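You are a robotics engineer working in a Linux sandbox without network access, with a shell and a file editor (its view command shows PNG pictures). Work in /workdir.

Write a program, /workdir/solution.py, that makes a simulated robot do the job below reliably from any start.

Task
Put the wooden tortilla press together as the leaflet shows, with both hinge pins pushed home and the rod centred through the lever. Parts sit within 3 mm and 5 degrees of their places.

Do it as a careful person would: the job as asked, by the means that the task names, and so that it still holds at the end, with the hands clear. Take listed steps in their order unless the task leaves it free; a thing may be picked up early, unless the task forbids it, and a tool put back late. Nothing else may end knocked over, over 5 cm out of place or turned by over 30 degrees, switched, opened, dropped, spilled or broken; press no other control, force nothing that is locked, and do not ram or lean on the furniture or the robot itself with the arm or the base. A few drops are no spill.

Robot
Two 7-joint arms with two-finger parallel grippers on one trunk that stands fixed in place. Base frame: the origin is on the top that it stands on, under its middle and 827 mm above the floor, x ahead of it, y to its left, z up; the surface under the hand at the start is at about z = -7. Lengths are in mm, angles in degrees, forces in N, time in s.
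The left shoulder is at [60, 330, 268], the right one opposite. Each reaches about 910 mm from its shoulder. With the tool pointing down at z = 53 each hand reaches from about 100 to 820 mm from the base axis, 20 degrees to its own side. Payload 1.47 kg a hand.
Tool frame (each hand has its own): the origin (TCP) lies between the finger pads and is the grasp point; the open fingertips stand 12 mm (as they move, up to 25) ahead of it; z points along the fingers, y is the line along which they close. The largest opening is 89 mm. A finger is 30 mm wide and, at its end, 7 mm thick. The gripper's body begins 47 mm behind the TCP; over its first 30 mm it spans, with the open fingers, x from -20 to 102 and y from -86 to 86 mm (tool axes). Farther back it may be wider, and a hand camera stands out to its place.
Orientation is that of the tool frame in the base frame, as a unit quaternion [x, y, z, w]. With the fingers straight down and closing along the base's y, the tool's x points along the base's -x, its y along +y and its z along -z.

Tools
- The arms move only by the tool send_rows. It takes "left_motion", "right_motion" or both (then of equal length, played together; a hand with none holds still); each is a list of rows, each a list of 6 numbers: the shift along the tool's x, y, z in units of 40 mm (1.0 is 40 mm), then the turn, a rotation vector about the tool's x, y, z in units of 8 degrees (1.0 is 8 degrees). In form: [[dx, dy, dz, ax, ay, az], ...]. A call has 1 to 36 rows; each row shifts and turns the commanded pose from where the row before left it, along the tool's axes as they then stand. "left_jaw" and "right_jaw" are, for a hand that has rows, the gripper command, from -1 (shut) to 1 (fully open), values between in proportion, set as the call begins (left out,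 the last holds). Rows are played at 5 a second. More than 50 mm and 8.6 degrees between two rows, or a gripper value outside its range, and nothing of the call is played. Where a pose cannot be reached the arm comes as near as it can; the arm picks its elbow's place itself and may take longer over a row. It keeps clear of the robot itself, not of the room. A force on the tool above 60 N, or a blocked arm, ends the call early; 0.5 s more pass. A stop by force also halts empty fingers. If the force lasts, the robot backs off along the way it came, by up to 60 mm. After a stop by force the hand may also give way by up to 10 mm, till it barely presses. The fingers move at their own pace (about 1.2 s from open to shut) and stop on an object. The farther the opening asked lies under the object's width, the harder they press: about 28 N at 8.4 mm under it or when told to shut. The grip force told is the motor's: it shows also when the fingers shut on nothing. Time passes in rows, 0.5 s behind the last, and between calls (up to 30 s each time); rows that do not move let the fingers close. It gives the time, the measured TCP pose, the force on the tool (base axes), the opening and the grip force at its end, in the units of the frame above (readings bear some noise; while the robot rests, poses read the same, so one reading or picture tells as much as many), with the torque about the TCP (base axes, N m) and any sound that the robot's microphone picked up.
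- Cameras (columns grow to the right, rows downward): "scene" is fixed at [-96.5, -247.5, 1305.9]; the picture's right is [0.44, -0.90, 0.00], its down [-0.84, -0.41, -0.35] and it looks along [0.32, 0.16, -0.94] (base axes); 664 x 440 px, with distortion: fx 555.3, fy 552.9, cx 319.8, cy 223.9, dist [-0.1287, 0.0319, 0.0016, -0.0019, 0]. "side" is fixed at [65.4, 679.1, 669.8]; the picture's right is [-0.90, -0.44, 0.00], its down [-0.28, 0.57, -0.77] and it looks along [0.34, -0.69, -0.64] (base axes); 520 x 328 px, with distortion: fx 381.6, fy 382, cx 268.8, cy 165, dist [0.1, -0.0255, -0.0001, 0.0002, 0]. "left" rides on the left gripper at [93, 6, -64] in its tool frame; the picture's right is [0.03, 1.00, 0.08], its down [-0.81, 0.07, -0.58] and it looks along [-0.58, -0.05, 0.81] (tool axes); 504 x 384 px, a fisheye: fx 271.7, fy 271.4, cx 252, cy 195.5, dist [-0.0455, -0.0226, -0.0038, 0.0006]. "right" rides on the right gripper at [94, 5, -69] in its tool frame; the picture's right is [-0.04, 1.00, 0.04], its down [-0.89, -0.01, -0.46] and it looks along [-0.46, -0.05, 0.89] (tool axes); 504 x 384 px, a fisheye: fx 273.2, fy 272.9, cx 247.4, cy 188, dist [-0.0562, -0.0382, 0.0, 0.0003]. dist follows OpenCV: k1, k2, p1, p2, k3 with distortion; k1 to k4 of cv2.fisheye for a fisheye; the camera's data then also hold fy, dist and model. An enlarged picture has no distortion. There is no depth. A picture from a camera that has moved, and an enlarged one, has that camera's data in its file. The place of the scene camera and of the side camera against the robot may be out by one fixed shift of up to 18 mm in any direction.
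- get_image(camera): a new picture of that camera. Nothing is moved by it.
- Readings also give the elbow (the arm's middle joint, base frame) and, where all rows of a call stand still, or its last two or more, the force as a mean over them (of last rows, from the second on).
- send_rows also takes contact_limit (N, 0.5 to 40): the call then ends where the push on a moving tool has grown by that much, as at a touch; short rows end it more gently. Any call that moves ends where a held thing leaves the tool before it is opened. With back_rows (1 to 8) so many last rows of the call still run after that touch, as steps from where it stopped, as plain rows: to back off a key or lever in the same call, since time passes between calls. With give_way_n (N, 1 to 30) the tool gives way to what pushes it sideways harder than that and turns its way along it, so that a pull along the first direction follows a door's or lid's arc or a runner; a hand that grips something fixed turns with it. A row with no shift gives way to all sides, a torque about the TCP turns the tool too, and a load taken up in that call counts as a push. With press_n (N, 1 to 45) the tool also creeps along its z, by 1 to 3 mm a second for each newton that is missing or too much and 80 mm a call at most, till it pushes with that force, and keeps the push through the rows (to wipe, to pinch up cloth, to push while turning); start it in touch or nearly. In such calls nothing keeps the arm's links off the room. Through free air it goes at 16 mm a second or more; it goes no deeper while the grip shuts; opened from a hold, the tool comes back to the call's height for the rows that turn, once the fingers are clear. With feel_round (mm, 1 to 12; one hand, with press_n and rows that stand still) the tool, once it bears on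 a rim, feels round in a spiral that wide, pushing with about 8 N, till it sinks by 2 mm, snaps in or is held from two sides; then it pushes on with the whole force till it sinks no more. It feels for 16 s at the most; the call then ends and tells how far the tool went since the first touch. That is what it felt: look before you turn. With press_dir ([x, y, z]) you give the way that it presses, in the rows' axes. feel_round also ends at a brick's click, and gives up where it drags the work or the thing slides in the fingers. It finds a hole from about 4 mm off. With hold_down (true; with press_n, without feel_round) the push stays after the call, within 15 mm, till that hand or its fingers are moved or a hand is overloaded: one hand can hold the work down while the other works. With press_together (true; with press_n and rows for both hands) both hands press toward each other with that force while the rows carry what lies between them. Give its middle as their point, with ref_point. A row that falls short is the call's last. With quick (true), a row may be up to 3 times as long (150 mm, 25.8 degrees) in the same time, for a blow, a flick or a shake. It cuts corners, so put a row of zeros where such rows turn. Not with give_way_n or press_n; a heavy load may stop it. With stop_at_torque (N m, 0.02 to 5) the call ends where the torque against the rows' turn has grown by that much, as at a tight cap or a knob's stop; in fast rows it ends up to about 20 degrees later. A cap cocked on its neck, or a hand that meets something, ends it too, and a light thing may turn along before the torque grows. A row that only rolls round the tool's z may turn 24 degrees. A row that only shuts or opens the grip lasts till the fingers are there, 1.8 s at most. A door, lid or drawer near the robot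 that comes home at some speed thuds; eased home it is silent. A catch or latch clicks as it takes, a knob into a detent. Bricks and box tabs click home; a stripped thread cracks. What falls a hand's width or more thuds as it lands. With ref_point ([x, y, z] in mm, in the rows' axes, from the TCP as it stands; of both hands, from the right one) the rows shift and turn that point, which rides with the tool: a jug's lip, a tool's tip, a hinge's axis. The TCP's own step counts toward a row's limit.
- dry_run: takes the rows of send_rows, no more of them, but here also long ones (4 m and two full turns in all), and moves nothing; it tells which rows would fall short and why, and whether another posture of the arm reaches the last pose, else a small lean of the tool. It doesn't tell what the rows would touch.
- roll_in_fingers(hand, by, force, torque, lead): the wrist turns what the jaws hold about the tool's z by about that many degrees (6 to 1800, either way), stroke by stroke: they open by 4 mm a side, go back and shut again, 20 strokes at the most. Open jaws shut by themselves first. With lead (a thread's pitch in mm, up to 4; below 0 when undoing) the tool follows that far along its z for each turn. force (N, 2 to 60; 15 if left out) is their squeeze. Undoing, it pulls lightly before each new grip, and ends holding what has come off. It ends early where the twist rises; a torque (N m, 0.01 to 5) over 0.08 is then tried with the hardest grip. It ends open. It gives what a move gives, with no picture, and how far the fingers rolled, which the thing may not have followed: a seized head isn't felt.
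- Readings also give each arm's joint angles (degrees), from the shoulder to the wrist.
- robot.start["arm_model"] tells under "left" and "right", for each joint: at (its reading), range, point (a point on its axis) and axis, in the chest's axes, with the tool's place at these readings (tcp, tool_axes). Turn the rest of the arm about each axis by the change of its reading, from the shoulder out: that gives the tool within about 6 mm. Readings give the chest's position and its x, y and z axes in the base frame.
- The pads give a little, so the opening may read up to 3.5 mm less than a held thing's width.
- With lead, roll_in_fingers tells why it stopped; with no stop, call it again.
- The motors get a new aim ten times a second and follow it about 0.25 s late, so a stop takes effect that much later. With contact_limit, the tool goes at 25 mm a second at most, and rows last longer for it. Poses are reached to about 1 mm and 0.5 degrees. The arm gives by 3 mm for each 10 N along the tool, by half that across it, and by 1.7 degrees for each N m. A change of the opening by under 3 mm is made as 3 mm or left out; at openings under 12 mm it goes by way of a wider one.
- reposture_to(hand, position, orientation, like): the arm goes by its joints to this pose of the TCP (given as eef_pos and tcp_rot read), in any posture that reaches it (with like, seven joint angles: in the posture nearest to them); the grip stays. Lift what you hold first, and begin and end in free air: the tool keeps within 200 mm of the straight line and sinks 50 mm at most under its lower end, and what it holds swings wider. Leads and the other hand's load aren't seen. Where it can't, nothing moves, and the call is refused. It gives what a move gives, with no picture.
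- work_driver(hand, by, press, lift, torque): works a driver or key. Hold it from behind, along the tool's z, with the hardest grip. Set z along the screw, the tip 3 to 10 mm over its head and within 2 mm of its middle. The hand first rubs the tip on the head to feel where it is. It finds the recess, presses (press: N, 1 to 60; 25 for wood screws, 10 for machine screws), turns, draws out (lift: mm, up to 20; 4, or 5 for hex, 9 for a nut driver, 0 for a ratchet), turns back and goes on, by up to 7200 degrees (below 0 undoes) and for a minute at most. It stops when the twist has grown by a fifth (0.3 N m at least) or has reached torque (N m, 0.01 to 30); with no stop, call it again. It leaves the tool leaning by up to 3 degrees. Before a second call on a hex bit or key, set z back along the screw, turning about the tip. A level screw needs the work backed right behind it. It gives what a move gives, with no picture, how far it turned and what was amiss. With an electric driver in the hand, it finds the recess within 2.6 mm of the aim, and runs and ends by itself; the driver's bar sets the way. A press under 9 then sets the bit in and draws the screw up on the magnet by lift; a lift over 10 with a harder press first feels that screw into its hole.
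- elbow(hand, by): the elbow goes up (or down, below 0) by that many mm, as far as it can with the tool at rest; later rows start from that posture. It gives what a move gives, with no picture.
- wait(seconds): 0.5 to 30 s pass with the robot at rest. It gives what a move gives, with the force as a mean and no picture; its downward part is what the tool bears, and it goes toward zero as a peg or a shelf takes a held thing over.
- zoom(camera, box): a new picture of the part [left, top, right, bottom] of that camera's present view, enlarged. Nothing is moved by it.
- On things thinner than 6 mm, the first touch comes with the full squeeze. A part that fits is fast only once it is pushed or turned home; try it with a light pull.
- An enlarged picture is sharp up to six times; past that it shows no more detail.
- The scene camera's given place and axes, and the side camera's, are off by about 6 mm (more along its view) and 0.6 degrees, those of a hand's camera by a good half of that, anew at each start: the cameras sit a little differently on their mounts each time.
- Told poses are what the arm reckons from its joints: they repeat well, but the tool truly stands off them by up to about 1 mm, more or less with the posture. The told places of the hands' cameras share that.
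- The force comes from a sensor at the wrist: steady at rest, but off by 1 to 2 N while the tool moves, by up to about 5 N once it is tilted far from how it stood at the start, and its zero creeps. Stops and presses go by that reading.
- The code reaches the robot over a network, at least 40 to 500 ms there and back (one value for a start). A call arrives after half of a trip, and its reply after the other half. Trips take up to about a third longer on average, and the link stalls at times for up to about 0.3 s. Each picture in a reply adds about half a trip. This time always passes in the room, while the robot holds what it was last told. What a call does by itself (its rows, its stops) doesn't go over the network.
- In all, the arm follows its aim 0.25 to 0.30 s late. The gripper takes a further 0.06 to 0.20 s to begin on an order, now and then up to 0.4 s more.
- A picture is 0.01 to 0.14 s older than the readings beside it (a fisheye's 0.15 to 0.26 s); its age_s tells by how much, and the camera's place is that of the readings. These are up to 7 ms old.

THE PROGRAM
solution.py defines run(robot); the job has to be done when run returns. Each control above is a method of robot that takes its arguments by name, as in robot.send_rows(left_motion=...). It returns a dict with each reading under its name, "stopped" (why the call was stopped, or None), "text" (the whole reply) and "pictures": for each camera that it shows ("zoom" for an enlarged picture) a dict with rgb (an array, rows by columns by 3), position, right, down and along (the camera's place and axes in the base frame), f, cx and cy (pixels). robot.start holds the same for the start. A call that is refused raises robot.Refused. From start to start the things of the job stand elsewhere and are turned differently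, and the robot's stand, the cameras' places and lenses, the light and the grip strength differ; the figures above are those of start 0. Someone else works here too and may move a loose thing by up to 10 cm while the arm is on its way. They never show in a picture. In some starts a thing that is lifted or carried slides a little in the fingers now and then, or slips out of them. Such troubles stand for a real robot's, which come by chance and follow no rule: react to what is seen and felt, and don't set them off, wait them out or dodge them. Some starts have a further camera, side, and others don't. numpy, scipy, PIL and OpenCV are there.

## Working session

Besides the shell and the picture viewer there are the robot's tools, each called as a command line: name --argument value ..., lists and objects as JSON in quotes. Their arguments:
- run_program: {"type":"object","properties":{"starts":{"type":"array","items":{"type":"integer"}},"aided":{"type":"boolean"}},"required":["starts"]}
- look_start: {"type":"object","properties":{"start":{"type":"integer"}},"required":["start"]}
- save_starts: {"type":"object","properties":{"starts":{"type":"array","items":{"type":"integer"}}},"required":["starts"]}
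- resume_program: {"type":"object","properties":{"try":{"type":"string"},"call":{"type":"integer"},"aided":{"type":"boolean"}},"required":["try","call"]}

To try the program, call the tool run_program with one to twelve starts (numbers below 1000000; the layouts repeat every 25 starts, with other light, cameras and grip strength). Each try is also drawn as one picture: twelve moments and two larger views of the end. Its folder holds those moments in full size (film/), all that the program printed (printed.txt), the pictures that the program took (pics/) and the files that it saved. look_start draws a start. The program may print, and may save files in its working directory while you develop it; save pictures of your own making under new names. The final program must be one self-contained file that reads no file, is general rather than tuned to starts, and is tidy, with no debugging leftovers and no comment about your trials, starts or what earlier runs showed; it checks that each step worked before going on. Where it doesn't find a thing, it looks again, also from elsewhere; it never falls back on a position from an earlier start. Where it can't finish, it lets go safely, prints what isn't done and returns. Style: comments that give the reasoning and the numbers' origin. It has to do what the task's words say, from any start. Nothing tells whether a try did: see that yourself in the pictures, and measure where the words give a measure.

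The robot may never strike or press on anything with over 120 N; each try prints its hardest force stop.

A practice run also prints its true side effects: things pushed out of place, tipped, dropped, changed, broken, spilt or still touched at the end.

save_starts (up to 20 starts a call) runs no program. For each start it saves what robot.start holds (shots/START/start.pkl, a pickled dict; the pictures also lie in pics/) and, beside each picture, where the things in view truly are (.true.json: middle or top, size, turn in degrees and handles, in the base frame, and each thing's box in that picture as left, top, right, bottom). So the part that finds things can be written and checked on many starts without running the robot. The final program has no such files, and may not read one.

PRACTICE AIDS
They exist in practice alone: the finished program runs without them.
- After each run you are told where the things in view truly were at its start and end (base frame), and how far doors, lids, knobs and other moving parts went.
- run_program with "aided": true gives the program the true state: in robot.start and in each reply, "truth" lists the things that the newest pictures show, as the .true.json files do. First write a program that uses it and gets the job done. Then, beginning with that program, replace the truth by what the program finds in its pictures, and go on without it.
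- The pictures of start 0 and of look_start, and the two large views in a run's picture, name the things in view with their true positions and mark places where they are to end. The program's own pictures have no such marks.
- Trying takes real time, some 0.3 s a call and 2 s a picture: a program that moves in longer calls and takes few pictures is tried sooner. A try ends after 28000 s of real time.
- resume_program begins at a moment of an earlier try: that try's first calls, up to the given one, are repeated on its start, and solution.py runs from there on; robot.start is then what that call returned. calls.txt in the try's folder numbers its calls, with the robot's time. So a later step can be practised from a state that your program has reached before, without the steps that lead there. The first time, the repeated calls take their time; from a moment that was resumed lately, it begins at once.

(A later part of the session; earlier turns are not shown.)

```bash
cd /workdir && sed -n 330,570p src/g_plan.py
```

```text
                if k > 20: note("  route took", k)  # dev
                return onward[-1] + backward[-1][-2::-1]
            blocked = onward[-1][-1], backward[-1][-1]
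        raise NoWay("no free way for the arm")

    def postures(self):
        """The way, with all corners cut that can be."""
        if self.advance(self.hand.q, self.end) is self.end:
            return [self.end]
        way, kept = self.grown(), [0]
        while kept[-1] < len(way) - 1:
            kept.append(next((k for k in range(len(way) - 1, kept[-1] + 1, -1)
                              if self.advance(way[kept[-1]], way[k]) is way[k]), kept[-1] + 1))
        return [way[k] for k in kept[1:]]


# ---------------------------------------------------------------------------
# Choosing the next move
# ---------------------------------------------------------------------------

def crowds(thing, points):
    """Whether a thing could be in the way of a hand that works at one of some points."""
    return any(box_distance(carry(inv(thing.T), point), thing.shape.boxes) < 110 for point in points)


class Planner:
    """Finds the next move toward some empty seats, for the bench as it now is. Costs add up
    from a weak hold, a leaning tool, little room and strained joints; a plain move costs about 1.
    `whim` scatters them, so that a move that failed is not just repeated."""

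    def __init__(self, bench, seats, whim=0.0):
        self.bench, self.seats, self.whim = bench, seats, whim
        self.random = np.random.default_rng(round(100 * whim))
        self.visits, self.braces = {}, {}
        self.step, self.dearest = 15, 14  # degrees between the leans tried, and the highest cost accepted

    def room(self, hand, path, width, obstacles):
        """The cost of the squeeze along a path near things, and how wide the fingers may open."""
        best = np.inf, None
        for spare, cost in ((16, 0), (8, 0.5)) if width else ((0, 0),):
            solids = np.concatenate([hand.solids(T, w) for T in path for w in (width, width + spare)])
            solids[:, 0, 2] += 2  # heights are known no better, and a grasp keeps off its part's floor anyway
            if cost < best[0] and clearance(solids, obstacles, 1) > 0.3:
                solids[:, 0, 2] += 5  # so that the top below the fingertips does not count
                beside = clearance(solids, obstacles, 8)
                if beside > 1.2:
                    best = min(best, (cost + (8 - beside) ** 2 / 40, width + spare))
        return best

    def visit(self, hand, part, grasp, goal, without):
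        """The cost of picking a part up (without a goal) or leaving it at a goal, and the opening to use."""
        bench = self.bench
        path = [T @ grasp.T for T in (way_in(goal) if goal else [part.T])]
        key = hand, round(grasp.width), *without, (np.round(path, 2) + 0.0).tobytes()
        if key not in self.visits:
            obstacles = bench.solids(without)
            cost, opening = self.room(hand, path, grasp.width, obstacles)
            if opening is not None:
                postures, strain = bench.posture(hand, [bench.aloft(hand, path[0], part.at(inv(grasp.T)))] + path, obstacles)
                cost += strain
                if postures is not None and goal and goal.seat and part.kind == "pin":
                    cost += next(self.brace(hand, goal, postures), [np.inf])[0] / 2
            self.visits[key] = cost, opening
        return self.visits[key]

    def stances(self, hand, side):
        """How a hand's shut fingers can press the work down while a pin is pushed toward the
        base's `side`: on the post of that side, which leaves the plate free to line up."""
        bench = self.bench
        leans = [pose()] + [turn(Z, bearing) @ turn(Y, side * by) @ turn(Z, -bearing)
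                            for by in (20, 35) for bearing in (0, -50, 50, -100, 100)]
        obstacles, found = bench.solids(), []
        for tilt, yaw in itertools.product(leans, range(0, 360, 90)):
            T = bench.base.T @ pose(at=np.array([68 * side, 110.5, 45]) * bench.scale) @ tilt @ turn(Z, yaw) @ DOWN
            lowest = np.clip(-20 * T[2, :2], -1, 1) * (13, 7)  # the corner of the tips that touches
            T = T @ shift(*-lowest, -fingertip(0))
            if clearance(hand.solids(raised(T, 9), 0), obstacles, 7) > 6:
                for postures, cost in itertools.islice(bench.postures(hand, [bench.aloft(hand, T), T], obstacles), 0, 5, 2):
                    found.append((cost + (lean(T) / 40) ** 2, postures[0], T, hand.bulk(postures)))
        return sorted(found, key=lambda stance: stance[0])

    def brace(self, hand, goal, postures):
        """The other hand's stances (cost, posture above, tool pose) that are clear of a pushing hand."""
        side = np.sign(self.bench.base.T[:3, 0] @ goal.T[:3, :3] @ goal.run)
        if (hand, side) not in self.braces:
            self.braces[hand, side] = self.stances(self.bench.other(hand), side)
        pusher = hand.bulk(postures[[0, 1, -1]])
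        for cost, q, T, bulk in self.braces[hand, side]:
            if between_arms(bulk, pusher) > 3:
                yield cost, q, T

    def seat_options(self, part, grasp):
        """The ways (grasp, goal) in which a part can go into one of the seats."""
        for seat, S in itertools.product(self.seats, symmetries(part.kind)):
            way = -seat.way if part.kind == "rod" and carry(grasp.T, (0, 0, 15))[0] > 0 else seat.way
            # Pads that would meet the post, which ends 17 mm above the bore, leave the rest of
            # the way to a push from behind.
            tip = fingertip(grasp.width)
            pads = extent(placed(grasp.T, np.array([box(15.3, 1, (tip - 25, tip))])), way)[1]
            short = max(0, pads + 1.2 + seat.depth - reach(part.shape, way)) if part.kind in ROUND else 0
            short += (1 if part.kind == "rod" else 2) * (short > 0)
            if not short or seat.depth - short > 20:
                yield (grasp._replace(cost=grasp.cost + (short > 0) + droop(part.kind, short / self.bench.scale) / 2),
                       Goal(self.bench.base.T @ seat.T @ S @ pose(at=-short * way), (seat.depth + 8 - short) * way, seat))

    def cheapest(self, part, options, without, bound, holder=None):
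        """The cheapest of some (grasp, goal) pairs as a move, or None. `holder` has the part already."""
        bench, best = self.bench, None
        around = [bench.trunk] + [t.solids() for t in bench.things(bench.press + without)
                                  if t.kind != "board" and not bench.seat_of(t)]
        options = [(grasp.cost + (lean(part.T @ grasp.T) / 40) ** 2 * (not holder) + (lean(goal.T @ grasp.T) / 40) ** 2
                    + self.whim * self.random.random(), grasp, goal)
                   for grasp, goal in options if lean(goal.T @ grasp.T) < 92]
        for (cost, grasp, goal), hand in itertools.product(sorted(options, key=lambda o: o[0]),
                                                           [holder] if holder else bench.hands):
            if cost > bound - 0.7:  # hardly any pair of visits costs less
                break
            opening = 0
            if grasp.width and not holder:
                picking, opening = self.visit(hand, part, grasp, None, without)
                cost += picking
                if cost > bound or clearance(hand.solids(part.T @ grasp.T, grasp.width + 16), part.solids(), 3) < 2:
                    continue
            cost += self.visit(hand, part, grasp, goal, without)[0]
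            if cost < bound and all(clearance(part.at(T).solids(), np.concatenate(around), 2) > 1 for T in way_in(goal)):
                best, bound = Move(cost, hand, part, grasp, opening, goal), cost
        return best

    def direct(self, part, without, bound):
        """A part straight into a seat; one that is stuck in it already is pushed the rest of the way."""
        for seat in self.seats:
            if part.kind in ROUND and self.bench.engaged(part, seat):
                T = nearest_form(part.kind, self.bench.base.T @ seat.T, part.T)
                way = X if part.kind == "pin" or offset(T, part.T)[0] < 0 else -X
                tail = -reach(part.shape, -way) * way
                goal = Goal(T, tail - carry(inv(T) @ part.T, tail) + 7 * way, seat)
                return self.cheapest(part, [(grasp, goal) for grasp in pushes(part, way)], without, bound)
        return self.cheapest(part, [o for grasp in grasps(part, self.step) for o in self.seat_options(part, grasp)], without, bound)

    def spots(self, part, supports, avoid=(), tipped=pose()):
        """Poses in which a part can be set down as it lay before, or `tipped` from that: at a few free
        places, from where both hands reach best outward, and away from the points to `avoid`."""
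        bench, places, found = self.bench, [], []
        up = (part.T @ tipped)[2, :3]
        rest = max(resting_poses(part.kind, part.shape, every=True), key=lambda T: T[2, :3] @ up)
        grid = sorted(itertools.product(range(220, 521, 20), range(-380, 381, 20)),
                      key=lambda p: np.hypot(p[0] - 400, p[1]))
        obstacles = bench.solids([part])
        low, high = part.shape.boxes.min((0, 1)) - 8, part.shape.boxes.max((0, 1)) + 8
        corners = np.array(list(itertools.product(*zip(low, high))))
        turns = [turn(Z, yaw) @ rest for yaw in range(0, 360, 45)]
        for place, support in itertools.product(np.array(grid), [t for t in bench.fixed + bench.press if t.kind in supports]):
            if len(places) > 5 or any(np.linalg.norm(place - p[:2]) < 90 for p in [*places, *avoid]):
                continue
            top, here = support.shape.boxes[0, 1, 2], []
            for T in shift(*place, support.T[2, 3] + top) @ np.array(turns):
                feet = carry(inv(support.T) @ T, corners) * (1, 1, 0) + (0, 0, top - 1)
                if box_distance(feet, support.shape.boxes).max() <= 0 and not crowds(part.at(T), avoid) \
                        and clearance(part.at(raised(T, 9)).solids(), obstacles, 8) > 7:
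                    here.append(T)
            if len(here) > 3:
                places.append(place)
                found += here
        return found

    def set_down(self, part, T, without, bound):
        goal = Goal(T, -10 * T[2, :3], None)
        return self.cheapest(part, [(grasp, goal) for grasp in grasps(part, self.step)], without, bound)

    def stages(self, part):
        """Poses at which a part may be left between two moves."""
        supports, up = ("board", "base", "plate"), part.T[2, :3]
        if part.kind == "lever" and abs(up[2]) < 0.7:
            # Only across an end of the plate's batten is there room for a finger under it, to right it.
            plate, = [t for t in self.bench.press if t.kind == "plate"]
            poses = [plate.T @ pose(at=np.array([x, -20.5, 34]) * self.bench.scale) @ turn(Z, yaw) @ turn(Y, roll)
                     for x, yaw, roll in itertools.product((-51, 51), range(0, 360, 30), (0, 180))]
            return [T for T in poses if clearance(part.at(raised(T, 4)).solids(), self.bench.solids([part]), 3) > 2]
        if "post" in part.kind and up[2] < -0.7:  # on its head: each move gives it a quarter turn
            return [T for axis in (X, -X, Y, -Y) for T in self.spots(part, supports, tipped=turn(axis, 90))]
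        return self.spots(part, supports)

    def staged(self, part, without, bound):
        """The first of two moves: to a spot where the part lies better for the second."""
        best, lifting = None, min([grasp.cost + self.visit(hand, part, grasp, None, without)[0]
                                   for grasp in grasps(part, self.step) for hand in self.bench.hands], default=np.inf)
        for tried, T in enumerate(self.stages(part) if lifting < bound - 4 else []):
            second = self.direct(part.at(T), without, bound - 2 - lifting)
            first = second and self.set_down(part, T, without, bound - 2 - second.cost)
            if first:
                best = first._replace(cost=first.cost + second.cost + 2)
                bound = best.cost - 0.5
            if best and best.cost - lifting < 5 + tried / 4:  # the longer the search, the less choosy
                break
        return best

    def best(self, parts, without=()):
        best = None
        for way, part in itertools.product((self.direct, self.staged), parts):
            if not best or way == self.direct or best.cost > 6:
                best = way(part, [part, *without], best.cost if best else self.dearest) or best
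        return best

    def aside(self, part, avoid):
        moves = (self.set_down(part, T, [part], self.dearest) for T in self.spots(part, ("board",), avoid))
        return min(itertools.islice(filter(None, moves), 8), key=lambda move: move.cost, default=None)

    def next_move(self):
        bench = self.bench
        parts = [t for t in bench.loose if t.kind == self.seats[0].kind]
        if not parts:
            raise Lost(f"a {self.seats[0].kind} is nowhere to be seen")
        parts = list(filter(bench.seat_of, parts)) or parts
        busy = [t.T[:3, 3] for t in parts] + [carry(bench.base.T @ s.T, -s.depth * s.way) for s in self.seats]
        for self.step, self.dearest in ((15, 14), (7.5, 25)):
            move = self.best(parts)
            # Otherwise some loose thing near the part or its seat has to be put aside first.
            for thing in bench.loose:
                if not move and crowds(thing, busy) and thing not in parts and self.best(parts, [thing]):
                    move = self.aside(thing, busy)
            if move:
                return move
        for part in parts:  # more may be possible from a free place
            if move := self.aside(part, busy):
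                return move
        bench.doubted += parts
        raise Lost(f"no hand can bring a {parts[0].kind} to its place")

    def put_back(self, hand, part):
        """Where to leave a part that is still in the fingers after a setback; best where it lay."""
        grasp = Grasp(inv(hand.load.T), hand.width, 0)
        for spots in ([part.T], self.spots(part, ("board",)), self.spots(part, ("base", "plate"))):
            move = self.cheapest(part, [(grasp, Goal(T, -10 * T[2, :3], None)) for T in spots], [part], 25, hand)
            if move:
                return move
        raise Trouble(f"no place to put the {part.kind} down")
```

```bash
cd /workdir && cat src/e_detect.py
```

```text
# ---------------------------------------------------------------------------
# Finding things on the table
# ---------------------------------------------------------------------------

class Chart:
    """Views from above, merged into one map for each height: only what really is at that
    height coincides in all of them. A map's layers are edges of eight directions, red and steel."""

    CELL = 2.0
    CORNER, CELLS = np.array([40.0, -520.0]), np.array([380, 520])  # all that the hands can reach

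    def __init__(self, views):
        self.maps = {}
        self.sheets = [self._sheet(view) for view in views]

    def _sheet(self, view):
        """A view's layers on the plane z = 0, and a last one that tells where it sees anything."""
        eye, ray = view.T[:3, 3], view.T[:3, :3] @ np.r_[(len(view.rgb) / 2 - view.centre) / view.f, 1]
        corner = (eye - ray * eye[2] / ray[2])[:2] - 330
        grid = np.dstack([*(np.mgrid[:660, :660] + corner[:, None, None]), np.zeros((660, 660))])
        image = view.sample(view.pixels(grid))
        steepness = []
        for blur in (2.4, 0.8):
            dx, dy = np.gradient(cv2.GaussianBlur(image, None, blur), axis=(0, 1))
            steepness.append(np.sqrt((dx ** 2 + dy ** 2).sum(2)))
        sharp = np.maximum(steepness[1] - steepness[0], 0) ** 2
        doubled = np.arctan2(*(cv2.GaussianBlur(a.sum(2), None, 1.2) for a in (-2 * dx * dy, dy ** 2 - dx ** 2)))
        layers = [sharp / (sharp + 0.02 ** 2) * np.maximum(np.cos(doubled - k * np.pi / 4), 0) ** 2 for k in range(8)]
        layers = [cv2.dilate(layer, np.ones((3, 3))) for layer in layers] + list(np.moveaxis(paints(image), 2, 0))
        layers = np.dstack([cv2.GaussianBlur(a, None, 1.0) - cv2.blur(a, (41, 41)) for a in layers])[::2, ::2]
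        seen = view.shows(grid[3::6, 3::6].reshape(-1, 3)).reshape(110, 110).astype(np.float32)
        seen = cv2.resize(cv2.erode(seen, np.ones((3, 3))), (330, 330))[..., None]
        return eye, corner, (100 * np.dstack([layers * seen, seen])).astype(np.int16)

    def map(self, z):
        """The layers at a height, in percent."""
        z = 4 * round(z / 4)
        if z not in self.maps:
            total = 0
            for eye, corner, sheet in self.sheets:
                spread = eye[2] / (eye[2] - z)
                x, y = (eye[:2] + (self.CORNER - eye[:2]) * spread - corner) / self.CELL
                total += cv2.warpAffine(sheet, np.array([[spread, 0, y], [0, spread, x]]), self.CELLS[::-1],
                                        flags=cv2.INTER_LINEAR | cv2.WARP_INVERSE_MAP)
            # Where few views agree that counts for less.
            self.maps[z] = np.moveaxis(total[..., :-1] / (total[..., -1:] / np.float32(100) + 0.7), 2, 0).astype(np.int8, "C")
        return self.maps[z]

    def places(self, shape, rest, count):
        """The likeliest (merit, pose) of a shape, turned about z and shifted from its pose `rest`."""
        lines = shape.outline(carry(inv(rest), rest[:3, 3] + 400 * Z))
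        lines = lines[carry(rest, lines[:, :3])[:, 2] < 160]  # higher up the views hardly overlap
        lines = lines[np.linspace(0, len(lines) - 1, int(np.clip(len(lines) / 8, 40, 120))).astype(int)]
        ways = lines[:, 3:] @ rest[:3, :3].T
        points, bearings = carry(rest, lines[:, :3]), np.degrees(np.arctan2(ways[:, 1], ways[:, 0]))
        spots, paint = painted(shape, rest)
        points = np.r_[points, spots]
        maps = [self.map(z) for z in points[:, 2]]
        best, yaws = np.zeros(self.CELLS, np.int16), np.zeros(self.CELLS)
        radius = max(np.linalg.norm(points[:, :2], axis=1).max(), 25)
        for yaw in np.arange(0, 360, np.degrees(4 / radius)):  # steps of 4 mm at the rim
            cells = np.round(carry(turn(Z, yaw), points)[:, :2] / self.CELL).astype(int)
            (x0, y0), (x1, y1) = (-cells.min(0)).clip(0), self.CELLS - cells.max(0).clip(0)
            if x0 < x1 and y0 < y1:
                total = np.zeros((x1 - x0, y1 - y0), np.int16)
                directions = np.round((bearings + yaw) / 22.5).astype(int) % 8
                for layers, (x, y), k in zip(maps, cells, np.r_[directions, 8 + paint]):
                    total += layers[k, x0 + x:x1 + x, y0 + y:y1 + y]
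                better = total > best[x0:x1, y0:y1]
                best[x0:x1, y0:y1][better], yaws[x0:x1, y0:y1][better] = total[better], yaw
        peaks = np.argwhere((best == cv2.dilate(best, np.ones((7, 7)))) & (best > 0))
        peaks = peaks[np.argsort(-best[tuple(peaks.T)])[:count]]
        return [(best[x, y] / len(points), shift(*(self.CORNER + self.CELL * np.array([x, y]))) @ turn(Z, yaws[x, y]) @ rest)
                for x, y in peaks]


KIT = {"plate": 1, "lever": 1, "pin": 2, "rod": 1, "tall post": 2, "short post": 2}  # the plainest to see first


class Stocktaking:
    """Puts on the bench what some views from above show. The chart proposes places, a fit in
    the views themselves decides, and what has been found rules out its room for the rest."""

    SEEN = 0.3  # from so far off, things score less than FOUND

    def __init__(self, bench, overviews):
        self.bench, self.overviews, self.views = bench, overviews, sum(overviews, [])
        self.chart = Chart(self.views)

    def reconcile(self, shape, T, size=0.0):
        """The arms disagree by up to 2 mm, which a fit in the views of both takes for 3 mm of height.
        So fit a shape in each overview alone, and shift the views till it is in one place in all."""
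        fits = [(fit(shape, T, views, freedom(T, pose(), (2, 2, 3), (0, 0, 0.4), size), tolerance=0.7), views)
                for views in self.overviews]
        note("  reconcile", *[(round(f.score, 2), round(f.size, 4), f.T[:3, 3]) for f, _ in fits])  # dev
        fits = [(found, views) for found, views in fits if found.score > FOUND]
        if not fits:
            return T, 1.0
        T = T @ nudge(np.mean([offset(T, found.T) for found, _ in fits], 0))
        for found, views in fits:
            for view in views:
                change = pose(at=(T - found.T)[:3, 3])
                view.T, view.near = change @ view.T, [thing.at(change @ thing.T) for thing in view.near]
        self.chart = Chart(self.views)
        return T, np.mean([found.size for found, _ in fits])

    def fitted(self, shape, T, kind, size=0.0, leaning=False):
        points = carry(T, shape.outline(carry(inv(T), T[:3, 3] + 400 * Z))[::9, :3])
        shares = np.array([view.shows(points).mean() for view in self.views])
        views = [self.views[i] for i in np.argsort(-shares)[:None if kind == "board" else 8] if shares[i]]
        spin = 170 / np.ptp(points, axis=0).max()
        flat = freedom(T, pose(), (2.5, 2.5, 0.7 + 1.5 * size), (0, 0, max(spin, 0.5)), size)
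        others = self.bench.things(self.bench.press if kind == "base" else ())
        if kind == "leaflet":
            return fit(shape, T, views, freedom(T, T, (8, 2, 2), (2, 1, 1)), others, tolerance=1.2)
        if leaning:
            T = fit(shape, T, views, freedom(T, pose(), 3, min(2.5 * spin, 8)), others, tolerance=0.9, most=120).T
            return fit(shape, T, views, freedom(T, pose(), 1.5, min(spin, 4)), others, tolerance=0.9, most=120)
        if kind in ROUND:  # which may lie across an edge
            return fit_firmly(shape, T, views, flat, freedom(T, pose(), 3, 1.5 * spin), others, tolerance=0.9, most=120)
        if "post" in kind:
            found = fit(shape, T, views, flat, others, tolerance=0.9, most=120)
            T = end_for_end(shape, found.T, views, others) if found.score > self.SEEN else found.T
            return found if T is found.T else fit(shape, T, views, 0 * flat, others, tolerance=0.9, search=False, most=120)
        return fit(shape, T, views, flat, others, tolerance=0.9)

    def likeliest(self, shape, rests, count):
        places = [place for rest in rests for place in self.chart.places(shape, rest, count)]
        return [T for _, T in sorted(places, key=lambda place: -place[0])]

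    def sized(self, kind, guesses, doubt):
        """The best fit from some guesses of pose and of the kit's size, and the size by that fit."""
        found, s = max(((self.fitted(make_shapes(s)[kind], T, kind, doubt), s) for T, s in guesses),
                       key=lambda pair: pair[0].score)
        note("  sized", kind, round(found.score, 2), s * found.size, found.T[:3, 3])  # dev
        return found, round(s * found.size, 4)

    def size_up(self):
        """The base tells the table's height, which is within 1 cm of z = -7, and the kit's size;
        the board, being three times as long, then tells that size better."""
        bench = self.bench
        guesses = sorted(((*place, s) for s in np.arange(0.9, 1.09, 0.03) for z in (10, 18, 26)
                          for place in self.chart.places(make_shapes(s)["base"], shift(z=z), 1)), key=lambda g: -g[0])
        base, s = self.sized("base", [(T, s) for _, T, s in guesses[:3]], 1.5)
        base, s = self.sized("base", [(base.T @ turn(Z, flip), s + more) for flip in (0, 180) for more in (-0.01, 0, 0.01)], 0.7)
        if base.score < self.SEEN:
            return False
        place, size = self.reconcile(make_shapes(s)["base"], base.T, 0.5)
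        s = round(s * size, 4)
        board, board_size = self.sized("board", [(T, s + more) for more in (-0.006, 0, 0.006) for T in self.likeliest(
            make_shapes(s + more)["board"], [shift(z=place[2, 3] - 15 * s)], 1)], 0.3)
        s = board_size if board.score > FOUND else s
        bench.scale, bench.shapes, bench.table = s, make_shapes(s), place[2, 3] - 25 * s
        bench.press = [Thing("base", bench.shapes["base"], place)]
        return True

    def find_press(self):
        bench, shape = self.bench, Group(self.bench.press)
        guesses = [bench.base.T] + self.likeliest(shape, [shift(z=bench.base.T[2, 3])], 3)
        found = max((self.fitted(shape, T, "base") for T in guesses), key=lambda f: f.score)
        note("  press", round(found.score, 2), offset(bench.base.T, found.T))  # dev
        if found.score > self.SEEN:
            bench.put_press(self.reconcile(shape, found.T)[0])
        return found.score > self.SEEN

    def can_lie(self, thing):
        """Whether a thing is borne by something and not inside anything; the board's sockets and cradles
        are hollow. The leaflet's margin looks just like the rod, which therefore has to be clear of it."""
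        def gap_to(own, kinds, boxes=None):
            solids = [t.solids()[:boxes] for t in self.bench.things() if t.kind in kinds]
            return clearance(own, np.concatenate(solids)) if solids else np.inf

        whole = thing.solids()
        bottom = extent(whole)[0]
        level = thing.kind not in ROUND and np.abs(thing.T[2, :3]).max() > 0.9995  # then its middle must be borne
        foot = placed(shift(*thing.T[:2, 3], bottom), box(3, 3, (0, 1))[None]) if level else whole
        return min(bottom - self.bench.table, gap_to(foot, ("board", "base", *KIT))) < 4 \
            and min(bottom - self.bench.table, gap_to(whole, ("board",), 1), gap_to(whole, ("base", "stand", *KIT))) > -4 \
            and (thing.kind != "rod" or gap_to(whole, ("stand",)) > 12)

    def guesses(self, kind, leaning):
        """Where a thing may be: in one of its seats, or on the table or on something flat."""
        bench, shape = self.bench, self.bench.shapes[kind]
        board = bench.table + 10 * bench.scale
        if kind == "board":
            return self.likeliest(shape, [shift(z=board)], 2)
        if kind == "leaflet":  # leaning back, away from the robot
            return [T for T in self.likeliest(shape, [shift(z=bench.table) @ turn(X, 63)], 60) if T[0, 1] > 0.3][:8]
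        levels = [bench.table, board] + [t.T[2, 3] + t.shape.boxes[0, 1, 2] for t in bench.things()
                                         if t.kind in ("base", "plate")]
        levels += [board + 15 * bench.scale] * leaning  # on the sockets
        levels += [extent(t.solids())[1] for t in bench.things() if (t.kind, kind) == ("plate", "lever")]
        rests = [raised(T, z) for T in (leaning_poses if leaning else resting_poses)(kind, shape) for z in levels]
        rests += [shift(z=board + CRADLES[2] * bench.scale)] * (kind == "rod")
        lying = (T for T in self.likeliest(shape, rests, 30) if self.can_lie(Thing(kind, shape, T)))
        seats = [bench.base.T @ seat.T for seat in bench.seats() if seat.kind == kind]
        if kind in ROUND:
            seats = [lengthwise(shape, T @ shift(x), self.views, bench.things()) for T in seats for x in (-40, 40)]
        return seats + list(itertools.islice(lying, 30 if leaning or "post" in kind else 12))

    def background(self, thing):
        """The score of a thing in the first survey's views, if no such part lay there: then it is a figment."""
        views, parts = self.bench.at_first
        if any(part.kind == thing.kind and gap(part.T, thing.T)[0] < 15 for part in parts):
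            return 0.0
        spread = freedom(thing.T, pose(), 1, 1)
        return max(0.0, fit(thing.shape, thing.T, views, spread, tolerance=0.9, search=False, most=120).score)

    def candidates(self, kind, leaning=False):
        """The things of a kind that the views bear out, each with its merit; most real ones have over 1."""
        bench, shape = self.bench, self.bench.shapes[kind]
        for T in self.guesses(kind, leaning):
            found = self.fitted(shape, T, kind, leaning=leaning)
            thing = Thing(kind, shape, upright(kind, found.T))
            possible = kind not in KIT or self.can_lie(thing) or bench.seat_of(thing)
            if possible and found.score > self.SEEN and found.paint > PAINTED:
                doubts = sum(t.kind == kind and gap(t.T, found.T)[0] < 8 for t in bench.doubted)
                seated = kind in FLAT and bool(bench.seat_of(thing))
                # A shadow can look just like the rod, but it does not lie in the cradles.
                cradled = any(np.linalg.norm(carry(t.T, CRADLES * bench.scale) - found.T[:3, 3]) < 20
                              for t in bench.fixed if (t.kind, kind) == ("board", "rod"))
                # With more freedom, a shape fits better by chance too.
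                merit = found.score + found.worse_half + (found.paint - 1) / 2 - 0.2 * leaning
                thing.why = round(found.score, 2), round(found.worse_half, 2), round(found.paint, 2), leaning  # dev
                yield merit + cradled + 0.3 * seated - 0.7 * doubts - self.background(thing), thing

    def find(self, kind, wanted):
        """Put up to so many things of a kind on the bench; tells whether all were found."""
        bench, candidates, chosen = self.bench, [], []
        for leaning in (False, True)[:1 + (kind in KIT)]:
            if sum(merit > 1 for merit, _ in chosen) >= wanted:
                break
            candidates, chosen = candidates + list(self.candidates(kind, leaning)), []
            for merit, thing in sorted(candidates, key=lambda candidate: -candidate[0]):
                if all(t.kind != kind or gap(t.T, thing.T)[0] > 15 for t in bench.press + [t for _, t in chosen]):
                    chosen.append((merit, thing))
        for k, (merit, thing) in enumerate(chosen[:wanted + 1]): note("  cand", kind, wanted - k, round(merit, 2), *thing.why, thing.T[:3, 3], thing.T[2, :3])  # dev
        for _, thing in chosen[:wanted]:
            (bench.loose if kind in KIT else bench.fixed).append(thing)
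            bench.fixed += [Thing("stand", bench.shapes["leaflet's stand"], thing.T)] * (kind == "leaflet")
        return len(chosen) >= wanted

    def run(self):
        """Gives the kinds of things that were not found."""
        bench = self.bench
        bench.fixed, bench.loose = [], []
        if not (self.find_press() if bench.press else self.size_up()):
            return ["base"]
        missing = [kind for kind, count in {"board": 1, "leaflet": 1, **KIT}.items()
                   if not self.find(kind, count - sum(t.kind == kind for t in bench.press))]
        if not missing and not bench.at_first[0]:
            bench.at_first = self.views, [thing.at(thing.T) for thing in bench.things()]
        return missing
```

```bash
cd /workdir && cat src/d_vision.py
```

```text
# ---------------------------------------------------------------------------
# Fitting shapes to the edges in pictures
# ---------------------------------------------------------------------------

def camera_pose(picture):
    axes = np.stack([picture["right"], picture["down"], picture["along"]], 1)
    return pose(Rotation.from_matrix(axes).as_matrix(), picture["position"])


class View:
    """An enlarged (so undistorted) picture from a hand's camera."""

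    # Brightness and two colour differences of the logarithm: shade drops out of the last
    # two, and they count double because the wood's grain is mostly in the first.
    MIX = np.array([[0.3, 0.5, 0.2], [2.0, -2.0, 0.0], [0.0, 1.2, -1.2]], np.float32)
    LOG = np.log(np.arange(256, dtype=np.float32) + 15)  # the 15 damps the noise in the dark

    def __init__(self, picture, T, near=(), cast=0.0):
        self.T, self.near, self.f = T, list(near), picture["f"]  # near: the gripper and its load
        self.centre = np.array([picture["cx"], picture["cy"]]) - 0.5  # told from the pixel's corner
        self.rgb, self.cast = np.ascontiguousarray(picture["rgb"], np.uint8), np.float32(cast)

    def pixels(self, points):
        p = carry(inv(self.T), points)
        return p[..., :2] / np.maximum(p[..., 2:], 1.0) * self.f + self.centre

    def shows(self, points, others=()):
        """Which points are in the frame and hidden neither by the hand nor by a thing."""
        uv = self.pixels(points)
        seen = ((uv > 5) & (uv < np.array(self.rgb.shape[1::-1]) - 6)).all(1)
        seen[seen] = ~hidden(points[seen], self.T[:3, 3], self.near + list(others))
        return seen

    def sample(self, uv):
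        grid = uv.reshape(len(uv), -1, 2).astype(np.float32)
        rgb = cv2.remap(self.rgb, grid, None, cv2.INTER_LINEAR, borderMode=cv2.BORDER_REPLICATE)
        return cv2.transform(cv2.LUT(rgb, self.LOG), self.MIX).reshape(uv.shape[:-1] + (3,)) - self.cast


def paints(colours):
    """How red and how grey (steel, paper) colours are, 0 to 1. The first colour difference exceeds
    the second by at most 0.9 in wood and at least 1.1 in the red paint; no wood is colourless."""
    red = np.clip(0.5 + (colours[..., 1] - colours[..., 2] - 1.0) / 0.4, 0, 1)
    grey = np.clip(1.5 - (np.abs(colours[..., 1]) / 2 + np.abs(colours[..., 2])) / 0.25, 0, 1)
    return np.stack([red, grey], -1)


class Evidence:
    """For points on a shape's outline, how sharp an edge the pictures show at each
    distance across it."""

    def __init__(self, shape, T, views, reach, others=(), most=260):
        self.bin = min(0.1, reach / 30)
        self.across = np.arange(-round(reach / self.bin), round(reach / self.bin) + 1) * self.bin
        parts = [self._look(shape, T, view, reach, others, most) for view in views]
        parts = [p for p in parts if p] or [(np.empty((0, 3)),) * 2 + (np.empty(0), np.empty((0, len(self.across))))]
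        self.points, self.normals, self.pixel, self.edges = (np.concatenate(p) for p in zip(*parts))

    def _look(self, shape, T, view, reach, others, most):
        eye = carry(inv(T), view.T[:3, 3])
        lines = shape.outline(eye)
        lines = lines[view.shows(carry(T, lines[:, :3]), others)]
        normals = np.cross(unit(lines[:, :3] - eye), lines[:, 3:])
        keep = np.flatnonzero(np.linalg.norm(normals, axis=1) > 0.25)  # not seen end on
        if len(keep) < 6:
            return None
        keep = keep[np.linspace(0, len(keep) - 1, min(most, len(keep))).astype(int)]
        points, normals = lines[keep, :3], unit(normals[keep])
        uv = view.pixels(carry(T, points))
        along = unit(view.pixels(carry(T, points + 0.1 * lines[keep, 3:])) - uv)
        across = along[:, ::-1] * [1, -1]
        per_mm = ((view.pixels(carry(T, points + 0.1 * normals)) - uv) * across).sum(1) / 0.1
        across, pixel = across * np.sign(per_mm)[:, None], 1 / np.abs(per_mm)
        span = int(reach / pixel.min()) + 7
        grid = uv[:, None, None] + np.arange(-span, span + 1)[:, None, None] * across[:, None, None] \
            + np.arange(-3, 4, 1.5)[:, None] * along[:, None, None]
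        profile = view.sample(grid).mean(2)
        # Grain and shadows are soft: what is as steep at three times the blur is no edge.
        fine, soft = (np.linalg.norm(gaussian_filter1d(profile, blur, axis=1, order=1, mode="nearest"), axis=2)
                      for blur in (0.9, 2.7))
        before, here, after = fine[:, :-2], fine[:, 1:-1], fine[:, 2:]
        i, k = np.nonzero((here >= before) & (here > after))
        bend = np.minimum(before[i, k] - 2 * here[i, k] + after[i, k], -1e-9)
        place = (k + 1 - span + 0.5 * (before[i, k] - after[i, k]) / bend) * pixel[i]
        sharp = np.maximum(here[i, k] - soft[i, k + 1], 0) ** 2
        column = np.round((place - self.across[0]) / self.bin).astype(int)
        inside = (column >= 0) & (column < len(self.across))
        edges = np.zeros((len(points), len(self.across)), np.float32)
        edges[i[inside], column[inside]] = (sharp / (sharp + 0.02 ** 2))[inside]  # half at a 10 % step
        return points, normals, pixel, edges

    def slopes(self, about):
        """How far each point moves across its edge per mm, per degree and per % of size."""
        arm = self.points - about
        return np.c_[self.normals, np.radians(np.cross(arm, self.normals)), (arm * self.normals).sum(1) / 100]

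    def near(self, tolerance):
        return maximum_filter1d(self.edges, 2 * round(tolerance / self.bin) + 1, axis=1)

    def score(self, tolerance):
        """The share of the outline that lies on edges, less the share that would by chance; and
        the same for its worse half by corners, which is low where only a side or two happen to fit."""
        if len(self.points) < 15:
            return 0.0, 0.0
        near = self.near(tolerance)
        chance = near[:, np.abs(self.across) > 2 * tolerance].mean()
        on_edge = (near[:, len(self.across) // 2] - chance) / (1 - chance)
        corner = (self.points > self.points.mean(0)) @ (1, 2, 4)
        by_corner = np.bincount(corner, on_edge)[corner] / np.bincount(corner)[corner]
        return float(on_edge.mean()), float(np.sort(by_corner)[:len(corner) // 2].mean())

    def search(self, slopes, random):
        """The step, in units of its spread, that puts most points on edges: a cloud of
        guesses that is drawn together round its best."""
        some = np.linspace(0, len(slopes) - 1, min(450, len(slopes))).astype(int)
        moves = (slopes[some] / self.bin).astype(np.float32)
        size = np.sqrt((slopes ** 2).sum(1).mean())
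        guesses = random.normal(size=(4000, slopes.shape[1]))
        guesses[0] = 0
        for scatter in (0.4, 0.25, 0.15, 0.08, 0.04):
            tolerance = max(0.6 * scatter * size, 0.7 * np.median(self.pixel))
            table = gaussian_filter1d(self.near(tolerance)[some], tolerance / self.bin / 2, axis=1)
            table[:, [0, -1]] = table.mean(1, keepdims=True)
            columns = guesses.astype(np.float32) @ moves.T + len(self.across) / 2
            columns = np.clip(columns, 0, len(self.across) - 1).astype(np.int32)
            merit = table[np.arange(len(some)), columns].mean(1) - 0.002 * (guesses ** 2).sum(1)
            best = guesses[np.argsort(-merit)[:40]]
            guesses = np.repeat(best, 30, 0)
            guesses += scatter * random.normal(size=guesses.shape) * random.random((len(guesses), 1))
        return best[0]

    def settle(self, slopes, step, home, window):
        """Robust least squares from `step` onto the nearest edges, held lightly at `home`."""
        rows = np.arange(len(slopes))
        for narrow in (1.0, 0.7, 0.5, 0.4):
            width = np.maximum(window * narrow, self.pixel)
            off = self.across - (slopes @ step)[:, None]
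            column = (self.edges * np.exp(-0.5 * (off / width[:, None]) ** 2)).argmax(1)
            found, sharp = self.across[column], self.edges[rows, column]
            for _ in range(3):
                # Neighbouring points err alike, so each counts as if good to 0.5 mm + 2 pixels.
                weight = sharp / (1 + ((found - slopes @ step) / width) ** 2) ** 2 / (0.5 + 2 * self.pixel) ** 2
                step = np.linalg.solve((slopes.T * weight) @ slopes + np.eye(len(step)),
                                       (slopes.T * weight) @ found + home)
        return step


def freedom(T, frame, shifts, turns, size=0.0):
    """Spreads (mm along and degrees about the axes of `frame`, % of size) as the columns
    of the steps that a shape at pose T may take."""
    axes = T[:3, :3].T @ frame[:3, :3]
    steps = np.zeros((7, 7))
    steps[:3, :3], steps[3:6, 3:6], steps[6, 6] = axes * shifts, axes * turns, size
    return steps


Fit = namedtuple("Fit", "T score worse_half paint size")
FOUND = 0.4  # from near by, a shape that is there scores 0.5 to 0.9, one that is not under 0.35
PAINTED = 0.1  # the least vote on its paint, which runs from -1 to 1


def painted(shape, T):
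    """The points at which a shape at a pose shows paint, and which. Steel on end mirrors the table instead."""
    shown = shape.paint[(shape.paint[:, 3] == RED) | (abs(T[2, 0]) < 0.6)]
    return carry(T, shown[:, :3]), shown[:, 3].astype(int)


def paint_votes(points, paint, views, others):
    """For each point the views' votes on whether it shows its paint (1) or not (-1), and how many were cast."""
    votes, voters = np.zeros(len(points)), 0
    for view in views if len(points) else ():
        seen = view.shows(points, others)
        votes += seen * (2 * paints(view.sample(view.pixels(points)))[np.arange(len(points)), paint] - 1)
        voters += seen.sum()
    return votes, voters


def fit(shape, T, views, spread, others=(), about=(0, 0, 0), tolerance=0.6, search=True, most=260):
    """Move a shape from pose T, within `spread` about its point `about`, onto the edges in
    the views. Gives its pose, its scores (0 chance, 1 all edges there) and a size factor."""
    random = np.random.default_rng(0)
    gone, about, size = np.zeros(spread.shape[1]), np.array(about, float), 1.0
    for rough in ([True] if search else []) + [False]:
        reach = 5 * tolerance + (3 * np.abs(spread[:3]).max() + 1.5 * np.abs(spread[3:6]).max()) * rough
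        seen = Evidence(shape, T, views, reach, others, most)
        if len(seen.points) < 15:
            return Fit(T, 0.0, 0.0, 0.0, 1.0)
        slopes = seen.slopes(about) @ spread
        step = seen.search(slopes, random) if rough else np.r_[np.zeros(len(gone) - 1), gone[-1]]
        step = seen.settle(slopes, step, -np.r_[gone[:-1], 0], 1.6 * tolerance)
        move = spread @ step
        T, size = T @ pose(at=about) @ nudge(move) @ pose(at=-about), 1 + move[6] / 100
        gone = np.r_[gone[:-1] + step[:-1], step[-1]]
    votes, voters = paint_votes(*painted(shape, T), views, others)
    score, worse_half = Evidence(shape, T, views, 6 * tolerance, others, most).score(tolerance)
    paint = votes.sum() / max(voters, 1)
    score += 0.15 * paint  # shiny steel has soft edges
    return Fit(T, score, worse_half, paint if len(votes) else 1.0, size)


def fit_firmly(shape, T, views, tight, loose, *args, **options):
    """A fit within a tight spread, unless a loose one is clearly better: given room that it
    doesn't need, a shape may settle on the wrong one of two close edges."""
    first = fit(shape, T, views, tight, *args, **options)
    second = fit(shape, T, views, loose, *args, **options)
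    return second if second.score > first.score + 0.07 else first


def lengthwise(shape, T, views, others):
    """A round part's sides fit wherever it is along its axis, so slide its first stripe onto its paint."""
    start, end, paint = shape.paint[0, 0] - 1, shape.paint[11, 0] + 1, int(shape.paint[0, 3])
    slides = np.arange(-50, 50, 0.25)
    votes, _ = paint_votes(carry(T, np.outer(np.arange(start - 50, end + 51, 0.25), X)), paint, views, others)
    merit = np.convolve(votes, np.ones(round((end - start) / 0.25)), "valid")[:len(slides)]
    return T @ shift(slides[np.argmax(gaussian_filter1d(merit, 4) - 0.05 * np.abs(slides))])


def end_for_end(shape, T, views, others):
    """A post's body fits either way round, so turn the post if its other end shows more of a tenon."""
    tenon, body = Joinery(1, shape.boxes[1:]), Thing("post", Blocks(shape.boxes[:1]), T)
    turned = T @ pose(at=shape.boxes[0].sum(0)) @ turn(X, 180)
    here, there = (Evidence(tenon, P, views, 5, [body, *others]).score(0.8)[0] for P in (T, turned))
    return turned if there > max(here + 0.15, 0.3) else T
```

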